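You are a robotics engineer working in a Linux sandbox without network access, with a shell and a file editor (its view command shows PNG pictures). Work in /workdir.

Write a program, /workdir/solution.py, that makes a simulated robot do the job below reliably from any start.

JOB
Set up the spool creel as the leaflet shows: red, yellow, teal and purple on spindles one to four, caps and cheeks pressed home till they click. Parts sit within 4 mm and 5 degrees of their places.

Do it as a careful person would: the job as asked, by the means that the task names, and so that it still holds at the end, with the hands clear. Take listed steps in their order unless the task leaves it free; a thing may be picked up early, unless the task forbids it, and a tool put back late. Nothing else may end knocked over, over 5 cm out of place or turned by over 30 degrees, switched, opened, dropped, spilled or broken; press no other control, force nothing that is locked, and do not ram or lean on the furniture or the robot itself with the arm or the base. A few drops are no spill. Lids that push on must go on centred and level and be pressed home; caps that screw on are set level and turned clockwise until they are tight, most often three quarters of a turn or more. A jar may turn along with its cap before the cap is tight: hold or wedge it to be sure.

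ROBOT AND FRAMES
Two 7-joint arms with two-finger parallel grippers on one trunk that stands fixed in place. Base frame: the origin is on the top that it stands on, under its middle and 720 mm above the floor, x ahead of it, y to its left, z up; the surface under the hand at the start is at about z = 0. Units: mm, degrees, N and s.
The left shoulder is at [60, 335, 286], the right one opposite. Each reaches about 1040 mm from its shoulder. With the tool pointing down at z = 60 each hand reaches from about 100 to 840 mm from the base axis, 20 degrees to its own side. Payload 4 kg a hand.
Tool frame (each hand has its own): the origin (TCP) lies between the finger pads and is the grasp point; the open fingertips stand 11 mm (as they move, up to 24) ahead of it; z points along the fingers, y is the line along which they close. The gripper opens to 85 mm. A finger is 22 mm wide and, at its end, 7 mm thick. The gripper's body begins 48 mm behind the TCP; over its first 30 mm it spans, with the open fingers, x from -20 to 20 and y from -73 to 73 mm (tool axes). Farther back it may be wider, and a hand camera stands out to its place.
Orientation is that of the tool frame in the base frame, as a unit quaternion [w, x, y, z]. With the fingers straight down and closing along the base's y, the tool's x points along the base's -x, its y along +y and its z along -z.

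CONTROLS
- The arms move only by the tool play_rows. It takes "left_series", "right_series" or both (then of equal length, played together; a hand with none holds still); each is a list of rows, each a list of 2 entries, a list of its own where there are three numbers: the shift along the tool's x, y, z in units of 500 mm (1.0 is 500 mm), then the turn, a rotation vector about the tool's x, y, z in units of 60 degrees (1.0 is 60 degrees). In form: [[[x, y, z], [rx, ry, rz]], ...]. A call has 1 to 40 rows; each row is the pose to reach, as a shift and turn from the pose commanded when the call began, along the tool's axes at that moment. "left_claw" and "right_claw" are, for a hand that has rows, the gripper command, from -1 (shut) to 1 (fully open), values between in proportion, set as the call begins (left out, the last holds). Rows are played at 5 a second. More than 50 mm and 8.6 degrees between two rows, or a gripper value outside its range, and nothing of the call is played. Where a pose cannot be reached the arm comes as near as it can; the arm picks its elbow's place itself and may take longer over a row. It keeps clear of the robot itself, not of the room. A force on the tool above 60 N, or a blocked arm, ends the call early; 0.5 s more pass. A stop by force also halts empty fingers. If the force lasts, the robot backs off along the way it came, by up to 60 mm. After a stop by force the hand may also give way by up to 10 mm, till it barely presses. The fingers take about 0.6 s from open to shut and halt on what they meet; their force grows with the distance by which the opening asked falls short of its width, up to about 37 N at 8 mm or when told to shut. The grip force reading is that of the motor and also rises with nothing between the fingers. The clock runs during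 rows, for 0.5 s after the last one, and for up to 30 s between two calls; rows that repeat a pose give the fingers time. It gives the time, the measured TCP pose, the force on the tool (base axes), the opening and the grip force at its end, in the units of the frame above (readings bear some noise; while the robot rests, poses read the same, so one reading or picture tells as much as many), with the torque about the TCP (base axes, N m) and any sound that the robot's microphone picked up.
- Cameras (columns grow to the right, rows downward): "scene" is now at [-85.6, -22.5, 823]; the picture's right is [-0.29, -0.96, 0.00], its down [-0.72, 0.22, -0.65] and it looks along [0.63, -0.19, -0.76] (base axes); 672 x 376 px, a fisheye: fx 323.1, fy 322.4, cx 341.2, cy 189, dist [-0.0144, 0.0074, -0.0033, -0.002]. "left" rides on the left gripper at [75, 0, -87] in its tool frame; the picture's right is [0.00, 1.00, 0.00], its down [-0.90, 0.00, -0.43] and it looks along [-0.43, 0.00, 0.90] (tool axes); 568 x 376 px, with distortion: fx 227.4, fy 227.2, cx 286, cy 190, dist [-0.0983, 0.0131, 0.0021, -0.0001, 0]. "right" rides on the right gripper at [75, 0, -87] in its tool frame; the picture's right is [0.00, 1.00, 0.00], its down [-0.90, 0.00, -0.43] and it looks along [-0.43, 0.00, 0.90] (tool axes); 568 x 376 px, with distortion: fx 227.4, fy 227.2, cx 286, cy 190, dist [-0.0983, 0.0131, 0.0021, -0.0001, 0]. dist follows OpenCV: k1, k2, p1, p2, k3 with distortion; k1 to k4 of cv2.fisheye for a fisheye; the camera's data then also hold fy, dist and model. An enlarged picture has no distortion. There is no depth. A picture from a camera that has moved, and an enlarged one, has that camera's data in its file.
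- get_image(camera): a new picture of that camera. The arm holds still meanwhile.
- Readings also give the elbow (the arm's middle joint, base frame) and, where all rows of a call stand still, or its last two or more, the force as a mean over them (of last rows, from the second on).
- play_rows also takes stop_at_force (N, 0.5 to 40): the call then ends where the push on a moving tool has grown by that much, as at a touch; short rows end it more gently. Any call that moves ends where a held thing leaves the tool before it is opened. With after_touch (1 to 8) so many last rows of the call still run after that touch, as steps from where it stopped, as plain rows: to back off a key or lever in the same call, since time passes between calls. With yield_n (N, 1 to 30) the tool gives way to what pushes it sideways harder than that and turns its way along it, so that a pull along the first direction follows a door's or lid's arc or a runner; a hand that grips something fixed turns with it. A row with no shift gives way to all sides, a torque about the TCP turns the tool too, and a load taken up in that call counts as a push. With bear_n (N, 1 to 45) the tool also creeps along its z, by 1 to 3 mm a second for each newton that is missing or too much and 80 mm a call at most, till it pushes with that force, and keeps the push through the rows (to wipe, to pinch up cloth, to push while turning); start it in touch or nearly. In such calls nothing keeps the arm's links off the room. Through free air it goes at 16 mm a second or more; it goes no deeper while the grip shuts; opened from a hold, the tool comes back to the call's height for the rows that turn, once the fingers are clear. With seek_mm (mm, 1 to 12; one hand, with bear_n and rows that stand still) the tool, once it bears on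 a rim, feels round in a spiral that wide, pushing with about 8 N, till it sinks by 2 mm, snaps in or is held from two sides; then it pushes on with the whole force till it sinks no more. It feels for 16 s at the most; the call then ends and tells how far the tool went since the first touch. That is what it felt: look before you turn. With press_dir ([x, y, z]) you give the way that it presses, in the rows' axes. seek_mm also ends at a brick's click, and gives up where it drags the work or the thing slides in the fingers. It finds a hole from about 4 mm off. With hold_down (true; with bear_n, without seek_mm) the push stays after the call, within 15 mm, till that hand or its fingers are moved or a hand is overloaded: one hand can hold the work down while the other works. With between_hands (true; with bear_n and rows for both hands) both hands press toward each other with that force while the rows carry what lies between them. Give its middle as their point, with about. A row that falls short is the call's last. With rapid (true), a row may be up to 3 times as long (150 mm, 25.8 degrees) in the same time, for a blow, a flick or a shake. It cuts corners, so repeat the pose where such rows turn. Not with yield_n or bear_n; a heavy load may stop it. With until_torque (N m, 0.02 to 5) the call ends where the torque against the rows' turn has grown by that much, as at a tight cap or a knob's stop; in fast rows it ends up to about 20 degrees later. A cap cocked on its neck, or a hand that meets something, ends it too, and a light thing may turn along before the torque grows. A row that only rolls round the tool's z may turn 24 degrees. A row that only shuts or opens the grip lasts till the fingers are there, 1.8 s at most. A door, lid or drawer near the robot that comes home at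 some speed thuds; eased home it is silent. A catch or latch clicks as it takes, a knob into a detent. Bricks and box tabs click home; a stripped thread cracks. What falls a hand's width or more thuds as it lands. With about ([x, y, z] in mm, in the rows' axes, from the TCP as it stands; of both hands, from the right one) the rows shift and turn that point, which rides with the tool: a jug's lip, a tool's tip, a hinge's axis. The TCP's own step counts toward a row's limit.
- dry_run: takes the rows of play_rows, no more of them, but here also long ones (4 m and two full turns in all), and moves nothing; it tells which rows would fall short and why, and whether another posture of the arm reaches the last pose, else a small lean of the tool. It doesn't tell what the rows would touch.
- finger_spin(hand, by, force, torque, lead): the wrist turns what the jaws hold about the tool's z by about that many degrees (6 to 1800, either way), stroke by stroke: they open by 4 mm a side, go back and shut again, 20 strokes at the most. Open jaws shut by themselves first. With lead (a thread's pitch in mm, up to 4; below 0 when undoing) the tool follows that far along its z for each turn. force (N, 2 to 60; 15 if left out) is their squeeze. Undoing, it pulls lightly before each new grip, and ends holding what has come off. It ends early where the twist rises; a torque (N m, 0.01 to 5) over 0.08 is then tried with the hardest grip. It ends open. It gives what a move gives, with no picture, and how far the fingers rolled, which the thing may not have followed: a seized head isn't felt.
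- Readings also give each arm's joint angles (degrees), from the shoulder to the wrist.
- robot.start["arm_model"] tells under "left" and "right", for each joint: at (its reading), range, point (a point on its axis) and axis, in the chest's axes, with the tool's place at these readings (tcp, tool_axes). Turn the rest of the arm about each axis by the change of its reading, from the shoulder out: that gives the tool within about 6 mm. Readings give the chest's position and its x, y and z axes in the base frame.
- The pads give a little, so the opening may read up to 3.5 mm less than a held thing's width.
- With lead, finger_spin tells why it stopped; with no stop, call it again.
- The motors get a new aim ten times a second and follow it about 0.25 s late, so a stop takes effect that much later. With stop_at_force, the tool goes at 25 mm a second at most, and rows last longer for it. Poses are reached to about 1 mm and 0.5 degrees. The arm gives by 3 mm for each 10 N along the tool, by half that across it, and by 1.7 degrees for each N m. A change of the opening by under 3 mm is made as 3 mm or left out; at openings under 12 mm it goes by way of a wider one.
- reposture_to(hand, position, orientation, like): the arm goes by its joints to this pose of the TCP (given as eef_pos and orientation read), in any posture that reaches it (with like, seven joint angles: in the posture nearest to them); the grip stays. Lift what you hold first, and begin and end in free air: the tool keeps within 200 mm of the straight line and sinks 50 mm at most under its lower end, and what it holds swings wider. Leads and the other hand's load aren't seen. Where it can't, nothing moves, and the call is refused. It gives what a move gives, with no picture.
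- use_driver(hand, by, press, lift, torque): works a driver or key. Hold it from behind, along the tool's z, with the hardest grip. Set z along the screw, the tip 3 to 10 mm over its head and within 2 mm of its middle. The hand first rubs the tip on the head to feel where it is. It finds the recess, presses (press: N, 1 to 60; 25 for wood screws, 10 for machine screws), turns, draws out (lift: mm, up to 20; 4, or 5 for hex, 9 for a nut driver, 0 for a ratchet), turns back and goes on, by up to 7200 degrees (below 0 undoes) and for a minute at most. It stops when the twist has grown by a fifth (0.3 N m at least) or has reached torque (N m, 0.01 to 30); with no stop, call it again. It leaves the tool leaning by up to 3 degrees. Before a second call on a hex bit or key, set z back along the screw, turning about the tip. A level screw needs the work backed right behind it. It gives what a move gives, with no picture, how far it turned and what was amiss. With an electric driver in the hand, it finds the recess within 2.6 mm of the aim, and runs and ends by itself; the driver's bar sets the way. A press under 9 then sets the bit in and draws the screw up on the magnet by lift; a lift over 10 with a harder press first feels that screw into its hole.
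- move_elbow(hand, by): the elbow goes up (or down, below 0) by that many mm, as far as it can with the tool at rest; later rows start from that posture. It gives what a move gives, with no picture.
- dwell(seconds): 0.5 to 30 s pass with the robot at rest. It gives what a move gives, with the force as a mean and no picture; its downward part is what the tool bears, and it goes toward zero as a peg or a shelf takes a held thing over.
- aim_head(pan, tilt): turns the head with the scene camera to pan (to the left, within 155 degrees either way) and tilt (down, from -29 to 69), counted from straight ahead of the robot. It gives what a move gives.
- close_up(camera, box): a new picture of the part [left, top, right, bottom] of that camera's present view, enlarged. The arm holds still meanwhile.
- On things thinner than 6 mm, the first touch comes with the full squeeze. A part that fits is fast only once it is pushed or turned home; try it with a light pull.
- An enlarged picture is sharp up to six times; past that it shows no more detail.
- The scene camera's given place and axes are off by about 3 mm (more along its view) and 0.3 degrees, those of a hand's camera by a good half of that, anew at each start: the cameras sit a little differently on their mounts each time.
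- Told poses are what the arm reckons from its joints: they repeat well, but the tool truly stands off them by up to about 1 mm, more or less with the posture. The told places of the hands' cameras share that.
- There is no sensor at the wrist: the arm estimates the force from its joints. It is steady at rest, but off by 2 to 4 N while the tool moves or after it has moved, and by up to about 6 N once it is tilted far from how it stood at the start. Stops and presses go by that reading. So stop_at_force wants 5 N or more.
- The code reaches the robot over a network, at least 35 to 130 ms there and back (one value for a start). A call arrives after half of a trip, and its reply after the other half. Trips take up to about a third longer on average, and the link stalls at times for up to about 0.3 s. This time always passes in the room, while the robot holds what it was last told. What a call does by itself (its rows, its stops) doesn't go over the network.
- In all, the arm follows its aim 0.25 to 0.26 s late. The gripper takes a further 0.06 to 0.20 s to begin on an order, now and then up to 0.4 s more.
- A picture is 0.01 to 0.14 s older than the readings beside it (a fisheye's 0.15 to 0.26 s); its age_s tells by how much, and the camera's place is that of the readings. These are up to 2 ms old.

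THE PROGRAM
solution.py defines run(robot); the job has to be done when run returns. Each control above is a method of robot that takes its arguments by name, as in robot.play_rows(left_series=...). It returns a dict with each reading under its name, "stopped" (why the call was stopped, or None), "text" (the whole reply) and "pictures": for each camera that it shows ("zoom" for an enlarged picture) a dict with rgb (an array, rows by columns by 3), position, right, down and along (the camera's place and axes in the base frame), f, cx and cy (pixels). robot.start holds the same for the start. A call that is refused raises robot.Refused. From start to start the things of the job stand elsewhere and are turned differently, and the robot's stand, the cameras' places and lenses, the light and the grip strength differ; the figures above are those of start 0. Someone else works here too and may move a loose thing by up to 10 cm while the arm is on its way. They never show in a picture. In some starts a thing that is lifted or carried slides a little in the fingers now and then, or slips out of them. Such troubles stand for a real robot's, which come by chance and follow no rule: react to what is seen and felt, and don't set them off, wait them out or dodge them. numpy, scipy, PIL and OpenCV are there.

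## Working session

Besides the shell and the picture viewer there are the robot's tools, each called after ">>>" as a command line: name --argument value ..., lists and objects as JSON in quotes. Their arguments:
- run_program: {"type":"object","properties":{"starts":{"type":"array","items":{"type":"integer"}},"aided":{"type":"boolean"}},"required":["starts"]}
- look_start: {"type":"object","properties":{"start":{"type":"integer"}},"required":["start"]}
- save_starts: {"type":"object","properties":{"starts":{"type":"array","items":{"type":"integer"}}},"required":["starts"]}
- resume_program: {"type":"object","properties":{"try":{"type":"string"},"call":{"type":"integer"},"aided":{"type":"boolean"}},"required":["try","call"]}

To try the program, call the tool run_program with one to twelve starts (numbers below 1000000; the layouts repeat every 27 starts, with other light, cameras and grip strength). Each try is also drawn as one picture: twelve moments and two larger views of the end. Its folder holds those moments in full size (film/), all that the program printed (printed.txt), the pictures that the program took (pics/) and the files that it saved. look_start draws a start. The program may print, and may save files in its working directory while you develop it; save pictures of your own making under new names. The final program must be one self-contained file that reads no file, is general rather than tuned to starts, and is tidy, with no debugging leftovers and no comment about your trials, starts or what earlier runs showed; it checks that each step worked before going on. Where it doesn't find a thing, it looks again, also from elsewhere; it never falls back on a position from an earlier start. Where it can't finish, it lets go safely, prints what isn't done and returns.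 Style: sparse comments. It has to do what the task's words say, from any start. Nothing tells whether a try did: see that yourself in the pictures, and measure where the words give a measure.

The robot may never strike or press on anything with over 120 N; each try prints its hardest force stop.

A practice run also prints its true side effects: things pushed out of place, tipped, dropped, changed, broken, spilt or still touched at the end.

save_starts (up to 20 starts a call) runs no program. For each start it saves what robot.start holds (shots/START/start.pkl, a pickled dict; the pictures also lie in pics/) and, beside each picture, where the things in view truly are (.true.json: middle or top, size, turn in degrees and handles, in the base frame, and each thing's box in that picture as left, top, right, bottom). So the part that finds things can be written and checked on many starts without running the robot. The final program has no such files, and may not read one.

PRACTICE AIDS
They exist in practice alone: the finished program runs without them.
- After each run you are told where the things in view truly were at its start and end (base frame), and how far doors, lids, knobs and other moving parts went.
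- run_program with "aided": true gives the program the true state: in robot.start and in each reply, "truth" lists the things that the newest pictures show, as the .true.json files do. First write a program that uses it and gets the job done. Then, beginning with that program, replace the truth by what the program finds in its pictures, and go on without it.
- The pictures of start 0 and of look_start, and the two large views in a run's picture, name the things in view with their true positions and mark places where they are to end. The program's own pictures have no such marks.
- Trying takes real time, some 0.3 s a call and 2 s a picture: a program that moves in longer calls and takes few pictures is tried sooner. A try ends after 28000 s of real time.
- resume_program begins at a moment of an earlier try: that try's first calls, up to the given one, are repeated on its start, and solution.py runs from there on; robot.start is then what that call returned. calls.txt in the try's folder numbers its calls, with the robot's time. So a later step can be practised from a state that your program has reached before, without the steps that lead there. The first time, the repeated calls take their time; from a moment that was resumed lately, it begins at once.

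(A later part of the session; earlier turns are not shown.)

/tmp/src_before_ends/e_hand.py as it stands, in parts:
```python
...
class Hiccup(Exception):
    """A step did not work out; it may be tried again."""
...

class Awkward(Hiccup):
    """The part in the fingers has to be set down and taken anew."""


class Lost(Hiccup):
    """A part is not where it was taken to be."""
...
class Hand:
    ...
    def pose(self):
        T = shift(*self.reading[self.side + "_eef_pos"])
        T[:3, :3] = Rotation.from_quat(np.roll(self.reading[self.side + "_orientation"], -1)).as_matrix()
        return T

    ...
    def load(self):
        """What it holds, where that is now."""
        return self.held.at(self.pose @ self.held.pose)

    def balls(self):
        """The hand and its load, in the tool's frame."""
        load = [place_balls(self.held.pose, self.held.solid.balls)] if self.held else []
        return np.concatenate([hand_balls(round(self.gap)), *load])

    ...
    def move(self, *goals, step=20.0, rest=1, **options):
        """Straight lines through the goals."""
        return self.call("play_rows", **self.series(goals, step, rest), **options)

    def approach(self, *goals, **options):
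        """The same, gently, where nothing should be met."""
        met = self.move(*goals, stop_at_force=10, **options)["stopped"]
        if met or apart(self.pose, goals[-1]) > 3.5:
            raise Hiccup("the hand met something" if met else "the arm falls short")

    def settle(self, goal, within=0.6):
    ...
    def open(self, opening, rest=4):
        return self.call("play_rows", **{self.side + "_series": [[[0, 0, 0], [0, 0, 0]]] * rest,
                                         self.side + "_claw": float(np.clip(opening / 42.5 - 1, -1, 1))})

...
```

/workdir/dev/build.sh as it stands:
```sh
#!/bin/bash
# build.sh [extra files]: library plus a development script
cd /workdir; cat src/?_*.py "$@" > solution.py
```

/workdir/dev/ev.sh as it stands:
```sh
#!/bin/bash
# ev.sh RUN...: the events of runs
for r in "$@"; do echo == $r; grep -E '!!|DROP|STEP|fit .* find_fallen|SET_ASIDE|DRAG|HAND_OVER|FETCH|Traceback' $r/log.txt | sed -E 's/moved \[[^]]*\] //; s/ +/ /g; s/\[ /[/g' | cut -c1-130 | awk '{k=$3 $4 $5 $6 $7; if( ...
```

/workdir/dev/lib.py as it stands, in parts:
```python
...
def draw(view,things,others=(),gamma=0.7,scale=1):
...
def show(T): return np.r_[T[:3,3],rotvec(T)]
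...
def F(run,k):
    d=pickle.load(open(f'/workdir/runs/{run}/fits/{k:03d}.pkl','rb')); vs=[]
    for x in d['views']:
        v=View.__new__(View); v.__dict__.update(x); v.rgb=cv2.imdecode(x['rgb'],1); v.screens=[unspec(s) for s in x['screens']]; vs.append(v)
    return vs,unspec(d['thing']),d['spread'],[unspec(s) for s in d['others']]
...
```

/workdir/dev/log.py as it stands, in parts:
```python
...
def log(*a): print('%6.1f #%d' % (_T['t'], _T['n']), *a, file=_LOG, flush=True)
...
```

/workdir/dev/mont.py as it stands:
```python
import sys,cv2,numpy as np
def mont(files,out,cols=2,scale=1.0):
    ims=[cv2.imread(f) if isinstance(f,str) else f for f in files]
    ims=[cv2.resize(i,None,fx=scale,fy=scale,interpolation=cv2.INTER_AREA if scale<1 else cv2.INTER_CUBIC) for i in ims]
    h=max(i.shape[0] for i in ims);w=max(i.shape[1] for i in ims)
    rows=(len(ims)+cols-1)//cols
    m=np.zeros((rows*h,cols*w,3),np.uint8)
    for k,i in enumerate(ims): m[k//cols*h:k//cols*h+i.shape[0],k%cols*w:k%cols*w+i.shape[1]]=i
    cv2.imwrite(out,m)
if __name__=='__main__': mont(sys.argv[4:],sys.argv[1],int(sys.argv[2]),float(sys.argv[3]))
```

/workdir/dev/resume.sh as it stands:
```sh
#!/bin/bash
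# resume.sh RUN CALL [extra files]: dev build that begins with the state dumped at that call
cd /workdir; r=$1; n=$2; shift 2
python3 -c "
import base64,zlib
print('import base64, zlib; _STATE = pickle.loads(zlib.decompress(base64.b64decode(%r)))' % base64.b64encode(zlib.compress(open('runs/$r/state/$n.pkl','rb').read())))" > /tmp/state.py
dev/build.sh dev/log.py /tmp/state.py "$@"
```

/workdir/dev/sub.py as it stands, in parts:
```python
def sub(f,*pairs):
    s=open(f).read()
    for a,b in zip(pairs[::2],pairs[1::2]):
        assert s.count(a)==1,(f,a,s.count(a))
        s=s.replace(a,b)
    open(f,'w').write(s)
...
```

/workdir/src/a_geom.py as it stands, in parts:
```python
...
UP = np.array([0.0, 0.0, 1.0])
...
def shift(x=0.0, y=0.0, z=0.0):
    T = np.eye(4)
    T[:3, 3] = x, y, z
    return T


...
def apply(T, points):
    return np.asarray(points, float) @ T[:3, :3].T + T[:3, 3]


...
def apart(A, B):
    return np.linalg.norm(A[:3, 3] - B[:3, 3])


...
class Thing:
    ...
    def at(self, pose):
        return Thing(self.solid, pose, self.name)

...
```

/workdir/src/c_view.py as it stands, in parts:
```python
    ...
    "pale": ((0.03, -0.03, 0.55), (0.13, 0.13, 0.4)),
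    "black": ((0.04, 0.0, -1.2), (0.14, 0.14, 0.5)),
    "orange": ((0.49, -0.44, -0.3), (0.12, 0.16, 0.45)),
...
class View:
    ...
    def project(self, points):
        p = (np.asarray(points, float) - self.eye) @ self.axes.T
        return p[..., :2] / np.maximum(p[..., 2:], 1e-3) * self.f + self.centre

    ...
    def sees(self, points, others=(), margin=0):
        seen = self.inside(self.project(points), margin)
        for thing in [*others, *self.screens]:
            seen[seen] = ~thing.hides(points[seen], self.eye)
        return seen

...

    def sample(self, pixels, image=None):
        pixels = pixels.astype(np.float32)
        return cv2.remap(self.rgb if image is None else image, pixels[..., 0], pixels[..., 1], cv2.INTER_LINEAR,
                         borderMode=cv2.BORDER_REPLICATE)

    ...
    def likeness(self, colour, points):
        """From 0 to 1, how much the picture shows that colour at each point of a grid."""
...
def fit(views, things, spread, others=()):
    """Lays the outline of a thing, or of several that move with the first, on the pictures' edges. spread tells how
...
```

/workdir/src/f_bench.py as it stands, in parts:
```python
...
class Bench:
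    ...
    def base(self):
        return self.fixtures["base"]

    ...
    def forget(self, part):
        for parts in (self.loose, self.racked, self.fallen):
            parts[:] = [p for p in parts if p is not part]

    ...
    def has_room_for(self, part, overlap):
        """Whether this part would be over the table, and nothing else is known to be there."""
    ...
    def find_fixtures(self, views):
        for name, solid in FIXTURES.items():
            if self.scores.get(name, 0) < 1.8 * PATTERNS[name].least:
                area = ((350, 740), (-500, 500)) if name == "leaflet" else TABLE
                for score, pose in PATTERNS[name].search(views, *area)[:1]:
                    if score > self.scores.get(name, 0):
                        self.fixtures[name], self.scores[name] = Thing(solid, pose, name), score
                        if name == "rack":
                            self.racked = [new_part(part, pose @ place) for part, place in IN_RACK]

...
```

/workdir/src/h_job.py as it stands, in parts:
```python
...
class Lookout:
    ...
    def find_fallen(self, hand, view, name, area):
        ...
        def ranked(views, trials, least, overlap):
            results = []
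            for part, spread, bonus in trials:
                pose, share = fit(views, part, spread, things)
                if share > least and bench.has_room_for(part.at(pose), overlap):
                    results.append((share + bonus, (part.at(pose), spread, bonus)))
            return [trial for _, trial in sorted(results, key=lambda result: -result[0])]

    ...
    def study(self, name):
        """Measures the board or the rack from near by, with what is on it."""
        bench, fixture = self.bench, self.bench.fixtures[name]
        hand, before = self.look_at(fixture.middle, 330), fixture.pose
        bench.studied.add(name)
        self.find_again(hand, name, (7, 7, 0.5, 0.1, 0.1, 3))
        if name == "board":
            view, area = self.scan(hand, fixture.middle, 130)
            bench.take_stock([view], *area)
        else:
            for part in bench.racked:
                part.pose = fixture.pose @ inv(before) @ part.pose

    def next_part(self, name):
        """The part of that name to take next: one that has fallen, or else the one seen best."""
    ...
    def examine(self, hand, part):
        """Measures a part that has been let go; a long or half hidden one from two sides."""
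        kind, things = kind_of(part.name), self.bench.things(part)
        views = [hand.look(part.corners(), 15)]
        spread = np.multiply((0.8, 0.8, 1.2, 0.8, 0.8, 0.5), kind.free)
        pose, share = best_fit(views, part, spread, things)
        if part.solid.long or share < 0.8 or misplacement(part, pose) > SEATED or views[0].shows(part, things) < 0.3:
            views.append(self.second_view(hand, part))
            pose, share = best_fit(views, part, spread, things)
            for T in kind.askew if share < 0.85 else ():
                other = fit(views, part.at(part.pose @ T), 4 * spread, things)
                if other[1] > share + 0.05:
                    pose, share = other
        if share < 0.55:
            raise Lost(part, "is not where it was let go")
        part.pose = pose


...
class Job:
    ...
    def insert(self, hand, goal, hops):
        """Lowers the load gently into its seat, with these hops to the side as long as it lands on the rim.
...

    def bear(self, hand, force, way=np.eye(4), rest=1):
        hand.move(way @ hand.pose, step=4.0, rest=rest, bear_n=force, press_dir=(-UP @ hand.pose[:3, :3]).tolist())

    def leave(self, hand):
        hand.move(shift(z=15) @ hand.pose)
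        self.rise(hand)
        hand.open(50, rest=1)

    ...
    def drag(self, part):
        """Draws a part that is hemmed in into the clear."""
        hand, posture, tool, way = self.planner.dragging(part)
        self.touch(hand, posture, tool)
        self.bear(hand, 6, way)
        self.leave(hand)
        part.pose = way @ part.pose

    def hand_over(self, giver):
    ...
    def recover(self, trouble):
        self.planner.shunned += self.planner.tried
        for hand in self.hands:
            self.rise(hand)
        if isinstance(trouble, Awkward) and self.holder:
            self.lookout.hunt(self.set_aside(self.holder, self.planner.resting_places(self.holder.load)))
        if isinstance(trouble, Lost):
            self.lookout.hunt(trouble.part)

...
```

```bash
cd /workdir; sed -i 's/if other\[1\] > share + 0.05:/if other[1] > share + 0.1:/' src/h_job.py; cat > /tmp/t.py <<'EOF'
from lib import *
import re
runs = sorted(glob.glob('runs/02[5-8]_*') + glob.glob('runs/031_*') + glob.glob('runs/034_*'))[int(sys.argv[1])::2]
for r in runs:
    if not os.path.exists(r + '/log.txt'): continue
    L = open(r + '/log.txt').read().split('\n')
    for i, l in enumerate(L):
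        m = re.match(r'\s*[\d.]+ #(\d+)\s+fit (\d+) (find_fallen) (reed|bar) share ([\d.]+).* err (.*)', l)
        if not m: continue
        k = int(m[2]); vs, t, sp, ot = F(r[5:], k); s1 = fit(vs, t, sp, ot)[1]
        for j in range(k - 1, k - 4, -1):
            v2, t2, sp2, ot2 = F(r[5:], j)
            if len(v2) == 2: break
        s2 = fit(v2, t, sp2, ot2)[1]; s0 = fit(v2[:1], t, sp2, ot2)[1]
        print(r[5:], k, m[4], 'old', m[5], 'new first %.2f both %.2f second %.2f' % (s0, s2, s1), 'at', t.pose[:3, 3].round(), 'err', m[6], flush=True)
EOF
export OMP_NUM_THREADS=1; (dev/py /tmp/t.py 0 > /tmp/o0 2>&1 & dev/py /tmp/t.py 1 > /tmp/o1 2>&1; wait); sort /tmp/o0 /tmp/o1 | cut -c1-150
```

```text
026_start32 103 bar old 0.94 new first 0.92 both 0.91 second 0.93 at [ 256. -469.   21.] err [ 0.28 -0.52 -0.14]
026_start32 133 bar old 0.73 new first 0.72 both 0.62 second 0.60 at [  34. -160.    8.] err [  0.28 -16.65  -0.08]
026_start32 178 bar old 0.89 new first 0.91 both 0.90 second 0.89 at [521. 265.   8.] err [1.75 1.39 0.35]
026_start35 91 bar old 0.55 new first 0.95 both 0.74 second 0.51 at [ 262. -516.   11.] err [  0.54  -0.89 -10.04]
026_start35 92 bar old 0.66 new first 0.96 both 0.85 second 0.73 at [ 261. -516.   21.] err [-0.66 -1.46 -0.41]
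026_start36 128 bar old 0.73 new first 0.90 both 0.84 second 0.77 at [ 244. -523.   21.] err [-1.   -0.07 -0.01]
026_start36 74 bar old 0.84 new first 0.86 both 0.79 second 0.75 at [ 351. -306.   31.] err [2.26 6.09 1.35]
031_start28 114 reed old 0.93 new first 0.89 both 0.94 second 0.92 at [ 401. -160.   -1.] err [ 0.37  0.83 -1.31]
031_start28 79 reed old 0.98 new first 0.88 both 0.85 second 0.96 at [ 327. -595.   15.] err [ 0.94  1.22 -1.03]
031_start30 73 reed old 0.96 new first 0.94 both 0.95 second 0.94 at [ 378. -178.   24.] err [-0.33  0.71 -0.42]
031_start32 115 reed old 0.97 new first 0.95 both 0.96 second 0.96 at [ 361. -266.    8.] err [ 1.83  1.02 -0.22]
031_start35 54 reed old 0.95 new first 0.85 both 0.87 second 0.96 at [ 397. -416.   24.] err [-0.24 -0.13 -1.2 ]
031_start38 63 reed old 0.99 new first 0.83 both 0.89 second 0.98 at [ 319. -435.   16.] err [ 0.2   0.14 -0.24]
031_start40 94 reed old 0.81 new first 0.92 both 0.86 second 0.81 at [ 334. -488.   36.] err [ 0.92 -1.33  1.21]
034_start28 400 bar old 0.96 new first 0.82 both 0.88 second 0.93 at [ 381. -265.    8.] err [ 0.89  1.11 -1.28]
034_start32 630 reed old 0.99 new first 0.90 both 0.94 second 0.97 at [ 373. -387.   28.] err [ 1.4  0.2 -0.6]
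034_start32 707 bar old 0.96 new first 0.78 both 0.70 second 0.84 at [ 175. -131.   62.] err [-82.64 372.88  40.93]
034_start32 721 bar old 0.89 new first 0.81 both 0.74 second 0.81 at [ 260. -504.   16.] err [ 2.14  0.13 -4.98]
034_start32 774 bar old 0.73 new first 0.91 both 0.79 second 0.73 at [ 260. -506.   27.] err [ 1.62 -1.52  5.56]
034_start32 878 bar old 0.98 new first 0.76 both 0.70 second 0.93 at [ 149. -130.   77.] err [  5.88 -25.07  23.57]
034_start32 882 bar old 0.68 new first 0.71 both 0.68 second 0.66 at [ 142. -125.   62.] err [ -1.13 -20.2    9.17]
034_start32 915 bar old 0.69 new first 0.77 both 0.67 second 0.62 at [ 140. -126.   68.] err [ -4.63 -19.47  15.37]
034_start32 958 bar old 0.99 new first 0.00 both 0.95 second 0.95 at [ 174. -129.   35.] err [ -9.97   3.19 -31.5 ]
034_start32 971 bar old 0.72 new first 0.72 both 0.64 second 0.63 at [ 145. -125.   66.] err [  0.37 -18.65  13.14]
034_start36 395 bar old 0.76 new first 0.89 both 0.85 second 0.80 at [ 262. -488.   26.] err [-1.45  0.24  0.7 ]
034_start41 539 bar old 0.58 new first 0.93 both 0.80 second 0.64 at [ 317. -148.   14.] err [ 1.38 -1.1  -8.55]
034_start41 542 bar old 0.82 new first 0.87 both 0.86 second 0.89 at [318. 127.  89.] err [-16.39  -3.57  22.89]
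034_start41 543 bar old 0.83 new first 0.65 both 0.67 second 0.78 at [298. 126.  61.] err [-36.52  -3.89  -4.66]
034_start41 559 bar old 0.85 new first 0.88 both 0.86 second 0.85 at [308. 126.  62.] err [-26.87  -3.76  -3.96]
034_start41 573 bar old 0.00 new first 0.87 both 0.87 second 0.00 at [322. 126.  78.] err [-13.    -3.74  11.8 ]
034_start41 574 bar old 0.84 new first 0.93 both 0.82 second 0.69 at [311. 127.  60.] err [-24.28  -2.51  -5.81]
034_start41 592 bar old 0.60 new first 0.76 both 0.76 second 0.56 at [ 287. -161.   18.] err [-28.89 -13.74  -5.12]
034_start41 610 bar old 0.86 new first 0.86 both 0.82 second 0.74 at [311. 130.  73.] err [-24.24   0.09   6.52]
034_start41 649 bar old 0.80 new first 0.86 both 0.79 second 0.67 at [311. 126.  60.] err [-23.58  -4.04  -6.02]
034_start41 650 bar old 0.77 new first 0.86 both 0.75 second 0.66 at [311. 126.  62.] err [-24.65  -4.16  -4.36]
034_start41 660 bar old 0.85 new first 0.79 both 0.76 second 0.75 at [305. 129.  59.] err [-29.84  -0.56  -6.47]
034_start41 664 bar old 0.80 new first 0.69 both 0.63 second 0.59 at [282. 129.  61.] err [-52.98  -0.92  -5.4 ]
034_start41 674 bar old 0.69 new first 0.73 both 0.65 second 0.61 at [283. 129.  64.] err [-51.76  -1.28  -1.51]
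034_start41 694 bar old 0.84 new first 0.00 both 0.80 second 0.77 at [312. 127.  61.] err [-22.42  -2.65  -5.67]
034_start41 735 bar old 0.58 new first 0.94 both 0.80 second 0.63 at [ 318. -149.   15.] err [ 1.36 -2.47 -8.03]
034_start41 736 bar old 0.58 new first 0.94 both 0.79 second 0.63 at [ 318. -149.   15.] err [ 1.38 -2.49 -8.03]
034_start41 737 bar old 0.65 new first 0.83 both 0.64 second 0.50 at [ 299. -150.   13.] err [-16.92  -3.25 -10.1 ]
034_start56 472 reed old 0.98 new first 0.91 both 0.95 second 0.97 at [ 286. -502.   15.] err [-0.91 -0.96 -1.48]
034_start61 309 reed old 0.97 new first 0.94 both 0.93 second 0.96 at [ 342. -353.   36.] err [-1.3   1.1  -0.85]
034_start61 332 reed old 0.57 new first 0.89 both 0.80 second 0.67 at [ 270. -379.   12.] err [-74.94 -21.95 -11.87]
034_start61 333 reed old 0.74 new first 0.82 both 0.79 second 0.73 at [ 343. -355.   18.] err [-1.9   2.33 -9.75]
034_start61 362 reed old 0.58 new first 0.95 both 0.90 second 0.56 at [ 341. -355.   30.] err [-3.3   0.82 -4.85]
034_start61 367 reed old 0.97 new first 0.93 both 0.94 second 0.98 at [ 343. -353.   37.] err [-1.33  0.82 -0.57]
034_start61 387 reed old 0.89 new first 0.92 both 0.91 second 0.85 at [ 342. -353.   36.] err [-1.39  1.   -1.2 ]
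034_start61 406 reed old 0.99 new first 0.98 both 0.97 second 0.98 at [ 342. -354.   36.] err [-1.09  0.76 -1.08]
034_start61 447 reed old 0.92 new first 0.90 both 0.87 second 0.92 at [ 343. -354.   36.] err [-1.25  0.5  -1.23]
034_start61 469 reed old 0.93 new first 0.93 both 0.91 second 0.91 at [ 343. -354.   37.] err [-1.26  0.11 -0.98]
034_start70 268 bar old 0.95 new first 0.91 both 0.92 second 0.92 at [ 253. -116.   34.] err [-0.78 -1.46 -0.19]
034_start70 292 bar old 0.33 new first 0.72 both 0.66 second 0.41 at [ 203. -113.   33.] err [-27.35  -5.65  -1.26]
034_start70 293 bar old 0.63 new first 0.71 both 0.71 second 0.65 at [ 203. -112.   35.] err [-27.    -5.32   1.07]
034_start70 322 bar old 0.73 new first 0.73 both 0.72 second 0.72 at [ 235. -108.   34.] err [ 4.68 -1.13 -0.07]
034_start70 341 bar old 0.55 new first 0.88 both 0.74 second 0.63 at [ 213. -108.   31.] err [ 3.92 -0.33 -2.1 ]
034_start70 352 bar old 0.83 new first 0.86 both 0.76 second 0.74 at [ 216. -107.   34.] err [6.68 0.36 1.21]
```

```bash
cd /workdir; cat > /tmp/t.py <<'EOF'
from lib import *
ims = []
for k in (558, 559, 609, 610):
    vs, t, sp, ot = F('034_start41', k); pose, s = fit(vs, t, sp, ot)
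    print(k, len(vs), s, show(pose), [(o.name, show(o.pose)) for o in ot if o.name in ('bar', 'reed')], show([o for o in ot if o.name == 'base'][0].pose))
    if len(vs) == 2:
        for v in vs: ims.append(draw(v, [t.at(pose)], ot))
mont(ims, '/tmp/m.png', 2)
EOF
dev/py /tmp/t.py; N=80 dev/ev.sh runs/034_start41 | tail -32
```

```text
558 2 0.7060473346604734 [310.53 125.93  71.95   4.44   4.86 -87.03] [('reed', array([314.3 , 127.96,  36.5 ,   0.  ,   0.  , -85.95])), ('bar', array([335.24, 129.45,  65.5 ,   0.  ,   0.  , -85.95]))] [354.2  130.79   0.     0.     0.   -85.95]
559 1 0.8460487225193107 [308.04 126.24  62.02   0.65   0.7  -85.47] [('reed', array([314.3 , 127.96,  36.5 ,   0.  ,   0.  , -85.95])), ('bar', array([335.24, 129.45,  65.5 ,   0.  ,   0.  , -85.95]))] [354.2  130.79   0.     0.     0.   -85.95]
609 2 0.6690433749257277 [310.62 130.12  76.31   4.46   4.83 -86.42] [('reed', array([314.3 , 127.96,  36.5 ,   0.  ,   0.  , -85.95])), ('bar', array([335.24, 129.45,  65.5 ,   0.  ,   0.  , -85.95]))] [354.2  130.79   0.     0.     0.   -85.95]
610 1 0.7361904761904762 [310.75 129.94  72.54  -4.44  -4.86 -87.  ] [('reed', array([314.3 , 127.96,  36.5 ,   0.  ,   0.  , -85.95])), ('bar', array([335.24, 129.45,  65.5 ,   0.  ,   0.  , -85.95]))] [354.2  130.79   0.     0.     0.   -85.95]
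1422.1 #668 DRAG bar
1422.1 #668 !! drag Lost the bar is where the fingers can't get at it
1435.3 #672 fit 573 find_fallen bar share 0.00 at [322. 126.26 77.8 ] -84.8 err [-13. -3.74 11.8 ]
1435.3 #672 fit 574 find_fallen bar share 0.84 at [310.72 127.49 60.19] -85.0 err [-24.28 -2.51 -5.81]
1435.3 #672 DRAG bar
1435.3 #672 !! drag Lost the bar is where the fingers can't get at it
1473.8 #681 fit 592 find_fallen bar share 0.60 at [287.11 -160.74 17.88] 4.5 err [-28.89 -13.74 -5.12]
1492.3 #688 fit 610 find_fallen bar share 0.86 at [310.76 130.09 72.52] -87.1 err [-24.24 0.09 6.52]
1492.3 #688 FETCH bar right 
1513.5 #694 !! fetch Hiccup there is no room for the fingers at the bar
1513.5 #694 FETCH bar left 
1540.2 #702 !! fetch Hiccup there is no room for the fingers at the bar
1543.8 #703 DRAG bar
1543.8 #703 !! drag Lost the bar is where the fingers can't get at it
1564.6 #710 fit 649 find_fallen bar share 0.80 at [311.42 125.96 59.98] -84.6 err [-23.58 -4.04 -6.02]
1564.6 #710 fit 650 find_fallen bar share 0.77 at [310.35 125.84 61.64] -85.5 err [-24.65 -4.16 -4.36]
1564.6 #710 DRAG bar
1564.6 #710 !! drag Lost the bar is where the fingers can't get at it
1597.1 #718 fit 660 find_fallen bar share 0.85 at [305.16 129.44 59.53] -85.7 err [-29.84 -0.56 -6.47]
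1597.1 #718 DRAG bar
1597.1 #718 !! drag Lost the bar is where the fingers can't get at it
1614.0 #722 fit 664 find_fallen bar share 0.80 at [282.02 129.08 60.6 ] -85.7 err [-52.98 -0.92 -5.4 ]
1659.2 #736 fit 674 find_fallen bar share 0.69 at [283.24 128.72 64.49] -85.6 err [-51.76 -1.28 -1.51]
1659.2 #736 FETCH bar right 
1668.2 #739 !! fetch Hiccup there is no room for the fingers at the bar
1670.5 #740 DRAG bar
1670.5 #740 !! drag Lost the bar is where the fingers can't get at it
1731.1 #760 fit 694 find_fallen bar share 0.84 at [312.58 127.35 60.33] -86.2 err [-22.42 -2.65 -5.67]
1747.3 #764 fit 735 find_fallen bar share 0.58 at [317.36 -149.47 14.97] 0.2 err [1.36 -2.47 -8.03]
1747.3 #764 fit 736 find_fallen bar share 0.58 at [317.38 -149.49 14.97] 0.2 err [1.38 -2.49 -8.03]
1747.3 #764 fit 737 find_fallen bar share 0.65 at [299.08 -150.25 12.9 ] 1.4 err [-16.92 -3.25 -10.1 ]
1747.3 #764 FETCH bar left 
```

View /tmp/m.png

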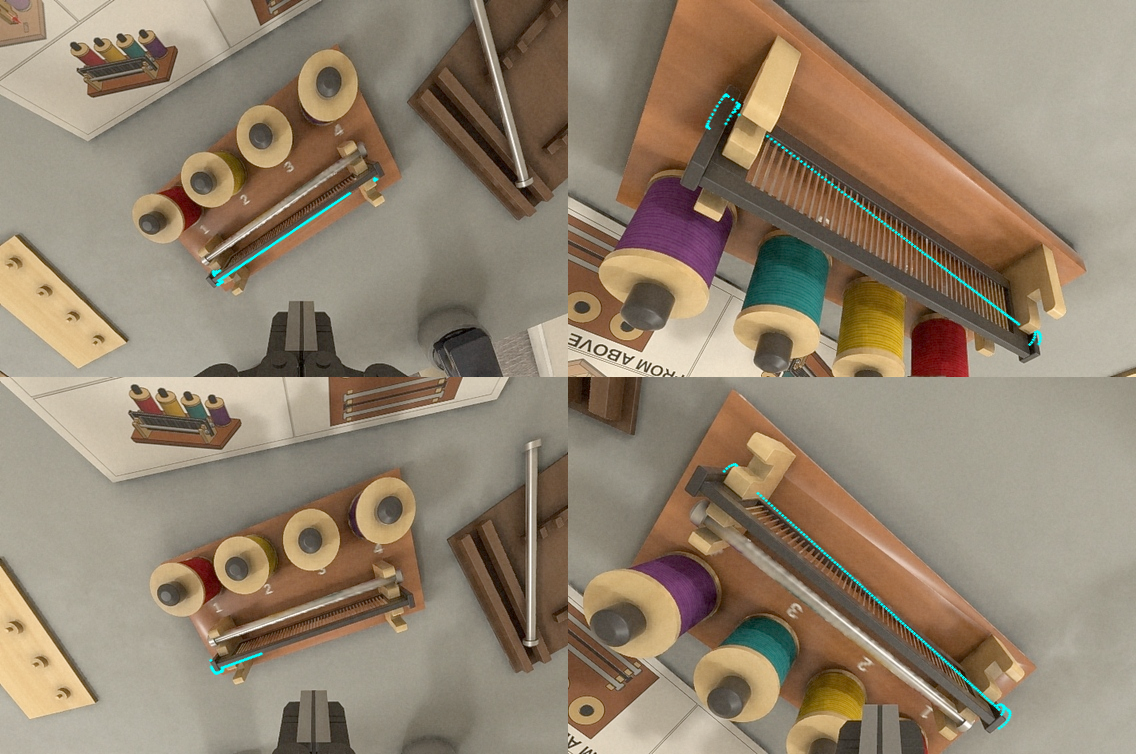

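```bash
cd /workdir; cat > /tmp/t.py <<'EOF'
from lib import *
import re
runs = sorted(glob.glob('runs/02[5-9]_*') + glob.glob('runs/03[014]_*'))[int(sys.argv[1])::2]
D = []
for r in runs:
    if not os.path.exists(r + '/log.txt'): continue
    L = open(r + '/log.txt').read().split('\n'); last = {}
    for i, l in enumerate(L):
        m = re.match(r'\s*[\d.]+ #(\d+)\s+fit (\d+) (find_fallen|examine\*) (bar) share ([\d.]+).* err (.*)', l)
        if not m: continue
        k = int(m[2])
        if m[3] != 'find_fallen':
            if m[1] in last: continue
            last[m[1]] = 1
        vs, t, sp, ot = F(r[5:], k)
        if m[3] == 'find_fallen':
            for j in range(k - 1, k - 4, -1):
                vs, t2, sp2, ot2 = F(r[5:], j)
                if len(vs) == 2: break
        elif len(vs) < 2: continue
        pose = fit(vs, t, sp, ot)[0]
        P = apply(pose, [(x, 0, 0) for x in range(-104, 105, 4)])
        tones = [v.sample(v.project(P[v.sees(P, ot)])[None], v.tone)[0] if v.sees(P, ot).any() else np.zeros((0, 3)) for v in vs]
        D.append((r[5:], k, m[3], m[6], tones))
pickle.dump(D, open('/tmp/D%s.pkl' % sys.argv[1], 'wb'))
EOF
export OMP_NUM_THREADS=1; (dev/py /tmp/t.py 0 > /tmp/o0 2>&1 & dev/py /tmp/t.py 1 > /tmp/o1 2>&1; wait); cat /tmp/o0 /tmp/o1; cat > /tmp/u.py <<'EOF'
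from lib import *
D = sorted(pickle.load(open('/tmp/D0.pkl', 'rb')) + pickle.load(open('/tmp/D1.pkl', 'rb')), key=lambda d: d[:2])
def like(t, mean, stray): return np.exp(-.5 * (((t - mean) / stray) ** 2).sum(-1))
ex = []
for r, k, who, err, tones in D:
    s = [like(t, (0.05, -0.05, 0.3), (0.15, 0.15, 0.6)).mean() if len(t) else -1 for t in tones]
    if who == 'find_fallen': print(r, k, err, [len(t) for t in tones], np.round(s, 2))
    else: ex.append((min(x for x in s if x >= 0), r, k, np.round(s, 2), [len(t) for t in tones]))
for e in sorted(ex, key=lambda e: e[0])[:14]: print(*e[1:])
A = np.concatenate([t for d in D if d[2] != 'find_fallen' for t in d[4]]); print(len(ex), np.percentile(A, [5, 25, 50, 75, 95], axis=0))
EOF
dev/py /tmp/u.py
```

```text
026_start32 103 [ 0.28 -0.52 -0.14] [46, 44] [0.84 0.83]
026_start32 133 [  0.28 -16.65  -0.08] [46, 53] [0.8  0.74]
026_start32 178 [1.75 1.39 0.35] [53, 53] [0.86 0.85]
026_start35 91 [  0.54  -0.89 -10.04] [45, 42] [0.89 0.07]
026_start35 92 [-0.66 -1.46 -0.41] [46, 46] [0.87 0.77]
026_start36 74 [2.26 6.09 1.35] [53, 44] [0.81 0.83]
026_start36 128 [-1.   -0.07 -0.01] [45, 45] [0.92 0.63]
034_start28 400 [ 0.89  1.11 -1.28] [53, 53] [0.9  0.98]
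034_start32 707 [-82.64 372.88  40.93] [19, 0] [ 0. -1.]
034_start32 721 [ 2.14  0.13 -4.98] [44, 45] [0.89 0.9 ]
034_start32 774 [ 1.62 -1.52  5.56] [47, 46] [0.89 0.01]
034_start32 878 [  5.88 -25.07  23.57] [53, 0] [ 0.15 -1.  ]
034_start32 882 [ -1.13 -20.2    9.17] [53, 49] [0.69 0.32]
034_start32 915 [ -4.63 -19.47  15.37] [53, 48] [0.07 0.38]
034_start32 958 [ -9.97   3.19 -31.5 ] [0, 0] [-1 -1]
034_start32 971 [  0.37 -18.65  13.14] [53, 53] [0.6 0.3]
034_start36 395 [-1.45  0.24  0.7 ] [49, 49] [0.89 0.69]
034_start41 539 [ 1.38 -1.1  -8.55] [40, 39] [0.97 0.33]
034_start41 542 [-16.39  -3.57  22.89] [0, 0] [-1 -1]
034_start41 543 [-36.52  -3.89  -4.66] [26, 50] [0.02 0.01]
034_start41 559 [-26.87  -3.76  -3.96] [0, 46] [-1.  0.]
034_start41 573 [-13.    -3.74  11.8 ] [0, 0] [-1 -1]
034_start41 574 [-24.28  -2.51  -5.81] [33, 33] [0. 0.]
034_start41 592 [-28.89 -13.74  -5.12] [25, 0] [ 0.78 -1.  ]
034_start41 610 [-24.24   0.09   6.52] [0, 32] [-1.    0.02]
034_start41 649 [-23.58  -4.04  -6.02] [24, 24] [0.   0.02]
034_start41 650 [-24.65  -4.16  -4.36] [30, 30] [0.01 0.02]
034_start41 660 [-29.84  -0.56  -6.47] [0, 47] [-1.    0.06]
034_start41 664 [-52.98  -0.92  -5.4 ] [47, 0] [ 0. -1.]
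034_start41 674 [-51.76  -1.28  -1.51] [47, 47] [0. 0.]
034_start41 694 [-22.42  -2.65  -5.67] [0, 0] [-1 -1]
034_start41 735 [ 1.36 -2.47 -8.03] [41, 38] [0.91 0.35]
034_start41 736 [ 1.38 -2.49 -8.03] [41, 38] [0.91 0.35]
034_start41 737 [-16.92  -3.25 -10.1 ] [35, 33] [0.91 0.19]
034_start70 268 [-0.78 -1.46 -0.19] [53, 48] [0.4  0.25]
034_start70 292 [-27.35  -5.65  -1.26] [49, 3] [0.37 0.05]
034_start70 293 [-27.    -5.32   1.07] [49, 3] [0.37 0.08]
034_start70 322 [ 4.68 -1.13 -0.07] [49, 45] [0.33 0.72]
034_start70 341 [ 3.92 -0.33 -2.1 ] [46, 6] [0.63 0.03]
034_start70 352 [6.68 0.36 1.21] [47, 53] [0.63 0.38]
034_start32 982 [0.58 0.21] [53, 49]
034_start32 845 [0.61 0.31] [53, 49]
026_start32 154 [0.73 0.38] [42, 50]
030_start70 707 [0.75 0.45] [41, 53]
030_start70 689 [0.61 0.5 ] [53, 49]
030_start67 400 [0.53 0.7 ] [40, 53]
026_start32 111 [0.74 0.58] [44, 49]
029_start65 249 [0.59 0.73] [42, 53]
026_start35 108 [0.69 0.6 ] [38, 53]
029_start56 196 [0.6  0.63] [33, 52]
034_start56 542 [0.63 0.78] [33, 53]
034_start41 756 [0.82 0.63] [34, 53]
034_start61 525 [0.64 0.84] [43, 53]
034_start41 496 [0.64 0.88] [53, 49]
66 [[ 0.   -0.13 -0.41]
 [ 0.03 -0.06 -0.19]
 [ 0.05 -0.04 -0.06]
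 [ 0.06 -0.01  0.1 ]
 [ 0.12  0.04  0.52]]
```

```bash
cd /workdir; grep -n "DRAG" runs/034_start70/log.txt | head; awk '/DRAG/{c++} c>=1' runs/034_start70/log.txt | grep -v "fit .* ranked" | grep -E "DRAG|play|!!|find_fallen bar|FETCH" | sed -E 's/ +/ /g; s/q \[[^]]*\] //' | cut -c1-190 | head -50; grep -n "find_again" runs/034_start70/log.txt | tail -2; grep -n "fitted base" runs/034_start70/log.txt | tail -1
```

```text
1031:1330.7 #612 DRAG bar
1125:1417.0 #641 DRAG bar
1148:1444.4 #649 DRAG bar
1330.7 #612 DRAG bar
1340.8 #613 play r touch 1 {'right_claw': -1.0} [ 240.1 -115.1 195.6] F [-0.2 1.4 -0.7] gap 0.0 20.5 
1350.0 #615 play r approach 6 {'stop_at_force': 10} [ 256.7 -115.7 74.3] F [-0.9 1. 0.7] gap 0.0 20.4 
1351.7 #616 play r touch 6 {'stop_at_force': 8} [ 256.7 -116.3 63.4] F [-1.9 0.9 -0.6] gap 0.0 19.8 STOP
1354.8 #617 play r bear 12 {'bear_n': 6} [ 227.4 -114.5 58.2] F [25.9 -0.7 6.2] gap 0.0 20.0 
1355.8 #618 play r leave 2 {} [ 216.8 -112.9 70. ] F [ 0.9 6.6 -2.9] gap 0.0 20.3 
1357.6 #619 play r rise 6 {} [ 217. -114.5 164.6] F [ 0.8 2.2 -1.7] gap 0.0 20.4 
1358.8 #620 play r leave 1 {'right_claw': 0.18} [ 217. -114.4 164.4] F [ 0.8 2.4 -1.6] gap 50.8 0.0 
1358.8 #620 !! take Lost the bar lies where the fingers can't take it
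1373.1 #624 fit 292 find_fallen bar share 0.33 moved [-0.11 0.03 0. 0. 0. -0.02] at [ 202.65 -112.65 32.74] 8.9 err [-27.35 -5.65 -1.26]
1373.1 #624 fit 293 find_fallen bar share 0.63 moved [-0.08 -0.01 0.04 0. -0.03 -0.14] at [ 203. -112.32 35.07] 8.7 err [-27. -5.32 1.07]
1373.1 #624 FETCH bar left 
1390.4 #630 play l fetch 1 {'left_claw': -0.47} [ 108.1 -119. 175.9] F [ 1.5 0. -0.7] gap 22.8 0.0 
1390.4 #631 !! fetch Hiccup there is no room for the fingers at the bar
1390.4 #631 FETCH bar right 
1409.2 #638 play r fetch 1 {'right_claw': -0.66} [ 129.6 -133.2 173. ] F [-0.5 1.5 -0.7] gap 14.4 0.0 
1414.9 #640 play r approach 8 {'stop_at_force': 10} [ 133.1 -118. 110.9] F [-1.5 -0.3 4. ] gap 14.4 0.0 STOP
1414.9 #640 !! fetch Hiccup the hand met something
1417.0 #641 play r rise 4 {} [ 132.8 -117. 165.6] F [-0.8 0.7 -0.6] gap 14.8 0.1 
1417.0 #641 DRAG bar
1417.0 #641 !! drag Lost the bar is where the fingers can't get at it
1444.4 #649 fit 322 find_fallen bar share 0.73 moved [ 0.03 -0.04 0. 0. -0. 0.07] at [ 234.68 -108.13 33.93] 9.1 err [ 4.68 -1.13 -0.07]
1444.4 #649 DRAG bar
1452.3 #650 play r touch 1 {'right_claw': -1.0} [ 319.5 -328.9 1006. ] F [-0.5 3.2 1.7] gap 0.0 19.9 
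1474.6 #656 play r approach 6 {'stop_at_force': 10} [ 237.2 -108.1 74.6] F [-0.3 1.2 1.3] gap 0.0 19.9 
1476.2 #657 play r touch 6 {'stop_at_force': 8} [ 237. -107.7 64.7] F [0.8 0.3 0.7] gap 0.0 20.3 STOP
1479.0 #658 play r bear 11 {'bear_n': 6} [ 198.6 -114.9 60.1] F [-0.9 5.8 0.5] gap 0.0 20.1 
1480.0 #659 play r leave 2 {} [ 198.3 -115.2 73.8] F [-1.9 6.2 -0.6] gap 0.0 14.9 
1481.9 #660 play r rise 6 {} [ 198.6 -117.2 164.6] F [-0.6 1. -1.3] gap 0.0 20.1 
1483.1 #661 play r leave 1 {'right_claw': 0.18} [ 198.6 -117.1 164.5] F [-0.3 1.1 -1.2] gap 50.0 0.0 
1483.1 #661 !! take Lost the bar lies where the fingers can't take it
1496.1 #665 fit 341 find_fallen bar share 0.55 moved [ 0.34 0.19 -0.01 -0. -0. -0.51] at [ 212.92 -107.33 30.9 ] 12.1 err [ 3.92 -0.33 -2.1 ]
1508.4 #668 fit 352 find_fallen bar share 0.83 moved [-0.07 0.01 -0.13 0. -0.06 -0.01] at [ 215.68 -106.64 34.21] 12.6 err [6.68 0.36 1.21]
1508.4 #668 FETCH bar left 
1539.3 #674 play l fetch 1 {'left_claw': -0.47} [ 122.1 -121.4 174.6] F [ 1.8 -0.6 -0.3] gap 22.8 0.1 
1543.3 #676 play l approach 8 {'stop_at_force': 10} [ 121.7 -128.7 120.2] F [0. 0.8 0.3] gap 22.8 0.0 STOP
1543.3 #676 !! fetch Hiccup the hand met something
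1544.8 #677 play l rise 4 {} [ 122.4 -128.2 164.3] F [ 0.6 -0.8 -0.9] gap 22.8 0.0 
1544.8 #677 FETCH bar left 
1559.0 #680 play l fetch 1 {'left_claw': -0.47} [ 120.2 -122.3 172.2] F [ 0.1 1. -1.5] gap 22.8 0.0 
1563.3 #682 play l approach 8 {'stop_at_force': 10} [ 118.7 -124.4 105.2] F [ 0.2 1. -1.3] gap 22.8 0.1 STOP
1563.3 #682 !! fetch Hiccup the hand met something
1564.9 #683 play l rise 5 {} [ 119.3 -125.1 166.6] F [ 1.5 -0.6 -1.4] gap 22.8 0.0 
1564.9 #683 FETCH bar left 
1571.9 #685 play l fetch 1 {'left_claw': -0.47} [ 122.9 -116.6 178.4] F [ 0.5 0.3 -2.5] gap 22.8 0.0 
1576.1 #687 play l approach 8 {'stop_at_force': 10} [ 119.7 -128.8 120. ] F [-1.5 -1.8 -0.6] gap 22.8 0.0 STOP
1576.1 #687 !! fetch Hiccup the hand met something
1577.5 #688 play l rise 4 {} [ 120.3 -128.2 163.8] F [ 0.1 0.3 -2.2] gap 22.8 0.1 
1577.5 #688 FETCH bar left 
1592.3 #691 play l fetch 1 {'left_claw': -0.47} [ 123.3 -116.4 178.1] F [ 0.4 0.6 -0.9] gap 22.8 0.1 
954:1245.6 #579   fit 237 fitted base share 0.91 moved [ 0.14  0.47  0.15 -0.   -0.02  0.05] at [ 258.81 -102.8     0.15] -169.3 err [-1.17 -0.81 -0.05]
```

```bash
cd /workdir; cat > /tmp/e.py <<'EOF'
import sys; sys.path.insert(0, 'dev')
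from sub import *
sub('src/e_hand.py', '''class Awkward(Hiccup):''', '''class Bump(Hiccup):
    """The hand has met something, and may have shifted it."""


class Awkward(Hiccup):''')
sub('src/e_hand.py', '''        met = self.move(*goals, stop_at_force=10, **options)["stopped"]
        if met or apart(self.pose, goals[-1]) > 3.5:
            raise Hiccup("the hand met something" if met else "the arm falls short")
''', '''        if self.move(*goals, stop_at_force=10, **options)["stopped"]:
            raise Bump("the hand met something")
        if apart(self.pose, goals[-1]) > 3.5:
            raise Hiccup("the arm falls short")
''')
sub('src/h_job.py', '''"""Measures the board or the rack from near by, with what is on it."""''', '''"""Measures a fixture from near by, with what is on it."""''')
sub('src/h_job.py', '''        else:
            for part in bench.racked:''', '''        if name == "rack":
            for part in bench.racked:''')
sub('src/h_job.py', '''    def bear(self, hand, force, way=np.eye(4), rest=1):
        hand.move(way @ hand.pose, step=4.0, rest=rest, bear_n=force, press_dir=(-UP @ hand.pose[:3, :3]).tolist())
''', '''    def bear(self, hand, force, way=np.eye(4), **options):
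        hand.move(way @ hand.pose, step=4.0, bear_n=force, press_dir=(-UP @ hand.pose[:3, :3]).tolist(), **options)
''')
sub('src/h_job.py', '''        self.bear(hand, 6, way)
        self.leave(hand)
        part.pose = way @ part.pose
''', '''        self.bear(hand, 6, way, stop_at_force=11)
        self.leave(hand)
        part.pose = way @ part.pose
        self.lookout.study("base")
''')
sub('src/h_job.py', '''        if isinstance(trouble, Lost):
            self.lookout.hunt''', '''        if isinstance(trouble, Bump) and not self.holder:
            self.lookout.study("base")
        if isinstance(trouble, Lost):
            self.lookout.hunt''')
sub('src/c_view.py', '''    "black":''', '''    "steel": ((0.05, -0.05, 0.3), (0.15, 0.15, 0.6)),
    "black":''')
sub('src/c_view.py', '''    def sample(self, pixels''', '''    def tint(self, colour, thing, others):
        """From 0 to 1, how much of that colour shows where the thing would be."""
        core = apply(thing.pose, thing.solid.balls[thing.solid.balls[:, 3] > 0, :3])
        seen = core[self.sees(core, others)]
        return self.likeness(colour, seen[None]).mean() if len(seen) else 0.0

    def sample(self, pixels''')
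sub('src/h_job.py', '''                if share > least and bench.has_room_for(part.at(pose), overlap):
''', '''                shines = name != "bar" or np.mean([v.tint("steel", part.at(pose), things) for v in views]) > 0.2
                if share > least and shines and bench.has_room_for(part.at(pose), overlap):
''')
EOF
python3 /tmp/e.py; awk 'length>120{print FILENAME": "FNR}' src/*; grep -n "STEP" runs/034_start70/log.txt | tail -2;  dev/resume.sh 034_start70 612 2>&1 | tail -1; ls runs/034_start70/state; sed -n '590,612p' runs/034_start70/calls.txt | cut -c1-100
```

```text
924:1193.2 #559 STEP reed 
971:1274.1 #590 STEP bar 
FileNotFoundError: [Errno 2] No such file or directory: 'runs/034_start70/state/612.pkl'
0.pkl
116.pkl
138.pkl
183.pkl
205.pkl
229.pkl
263.pkl
302.pkl
333.pkl
367.pkl
437.pkl
474.pkl
559.pkl
57.pkl
590.pkl
81.pkl
590 1274.2 s close_up
591 1279.1 s reposture_to
592 1283.3 s reposture_to
593 1286.7 s reposture_to
594 1289.3 s reposture_to
595 1290.3 s play_rows
596 1290.4 s close_up
597 1295.6 s play_rows
598 1295.7 s close_up
599 1298.3 s play_rows
600 1299.8 s play_rows
601 1301.2 s play_rows
602 1303.2 s play_rows
603 1307.0 s reposture_to
604 1308.6 s play_rows
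605 1310.5 s play_rows
606 1313.0 s reposture_to
607 1315.2 s reposture_to
608 1317.6 s reposture_to
609 1319.9 s reposture_to
610 1320.0 s close_up
611 1330.7 s reposture_to
612 1330.8 s close_up
```

```bash
cd /workdir; sed -n '971,1000p' runs/034_start70/log.txt | grep -E "fit .* fetch|DROP|#60[3-6]" | cut -c1-170; cat > /tmp/x.py <<'EOF'
_att = Job.attempt; _first = [1]
def _att2(self, name, seat):
    if _first:
        _first.clear(); b = self.bench
        part = self.lookout.next_part('bar'); b.forget(part); log('gone', part.middle)
        raise Lost(part.at(b.base.pose @ shift(0, 8, 150)), 'was dropped')
    return _att(self, name, seat)
Job.attempt = _att2
TRIES = 10
EOF
dev/resume.sh 034_start70 590 /tmp/x.py
```

```text
1290.3 #596   fit 240 fetch* bar share 0.91 moved [-1.03 -0.85  0.25  0.   -0.04  0.26] at [ 268.64 -375.38   21.25] 19.3 err [-1.36 -2.38  0.25]
1295.6 #598   fit 241 fetch* bar share 0.86 moved [ 0.01  0.06 -0.06 -0.   -0.03  0.01] at [ 268.63 -375.32   21.19] 19.3 err [-1.37 -2.32  0.19]
1307.0 #603    repo l travel 0 {} [ 245.1 -105.3  166.8] q [ 66  29  -1  95   1  55 101] F [-0.2  0.6 -3.2] gap 9.7 24.7  
1307.0 #603 DROP bar [ 245.13 -105.69  148.29]
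1308.6 #604    play l _travel2 3 {'left_claw': -0.3} [ 245.1 -105.3  166.7] q [ 66  29  -1  95   1  55 101] F [-0.2  0.6 -1.5] gap 30.0 0.1  
1310.5 #605    play l _travel2 4 {'left_claw': -1.0} [ 245.1 -105.2  166.6] q [ 66  29  -1  95   1  55 101] F [-0.1  0.7 -1.4] gap 0.0 18.8  
1310.5 #605 !! aim Lost the bar was dropped
1310.5 #605 RECOVER 
1310.5 #605 HUNT bar
1313.0 #606    repo l swing 0 {} [525.3  21.4 594.4] q [37  2  4 72  0 55 96] F [-0.3  0.2 -3.4] gap 0.0 19.0  
```

>>> resume_program --try "034_start70" --call 605 --aided true

```text
start 70: the program ran to its end; ended at 1767 s after 126 calls; force stops 0; side effects: none; picture: runs/035_start70/film.png
truly, at the start (base frame, mm): creel base middle [260.0, -102.0, 58.0], turned -169.0 degrees; felt brake washer middle [307.0, 316.0, 19.0], turned -92.0 degrees; red yarn spool middle [297.0, 153.0, 35.0], turned 7.0 degrees; felt brake washer middle [361.0, 314.0, 19.0], turned -92.0 degrees; yellow yarn spool middle [444.0, 223.0, 35.0], turned -95.0 degrees; felt brake washer middle [415.0, 313.0, 19.0], turned -92.0 degrees; teal yarn spool middle [97.0, 137.0, 35.0], turned -86.0 degrees; felt brake washer middle [469.0, 311.0, 19.0], turned -92.0 degrees; purple yarn spool middle [360.0, 491.0, 35.0], turned 64.0 degrees; tension bar middle [270.0, -373.0, 21.0], turned -71.0 degrees; tension bar middle [288.0, -425.0, 21.0], turned -71.0 degrees; reed middle [306.0, -478.0, 47.0], turned 19.0 degrees; stop cap middle [261.0, 70.0, 10.0], turned 175.0 degrees; stop cap middle [364.0, 92.0, 10.0], turned -109.0 degrees; stop cap middle [408.0, 78.0, 10.0], turned -140.0 degrees; slotted cheek middle [186.0, -329.0, 43.0], turned -71.0 degrees
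truly, at the end (base frame, mm): creel base middle [260.0, -102.0, 58.0], turned -169.0 degrees; felt brake washer middle [165.0, -168.0, 28.0], turned 146.0 degrees; red yarn spool middle [372.0, -130.0, 65.0], turned 132.0 degrees; felt brake washer middle [371.0, -128.0, 28.0], turned -72.0 degrees; yellow yarn spool middle [303.0, -142.0, 65.0], turned -130.0 degrees; felt brake washer middle [302.0, -142.0, 28.0], turned 172.0 degrees; teal yarn spool middle [233.0, -156.0, 65.0], turned -81.0 degrees; felt brake washer middle [234.0, -155.0, 28.0], turned -144.0 degrees; purple yarn spool middle [165.0, -169.0, 65.0], turned -120.0 degrees; tension bar middle [261.0, -105.0, 33.0], turned -80.0 degrees; tension bar middle [288.0, -425.0, 21.0], turned -71.0 degrees; reed middle [251.0, -63.0, 68.0], turned 11.0 degrees; stop cap middle [234.0, -155.0, 113.0], turned -109.0 degrees; stop cap middle [165.0, -168.0, 113.0], turned -14.0 degrees; stop cap middle [371.0, -129.0, 113.0], turned -158.0 degrees; stop cap middle [303.0, -142.0, 113.0], turned -174.0 degrees
Stopped: the bar is where the fingers can't get at it.
Not done: bar, bar.
sim 1767 s, 716 calls, cpu 160
```

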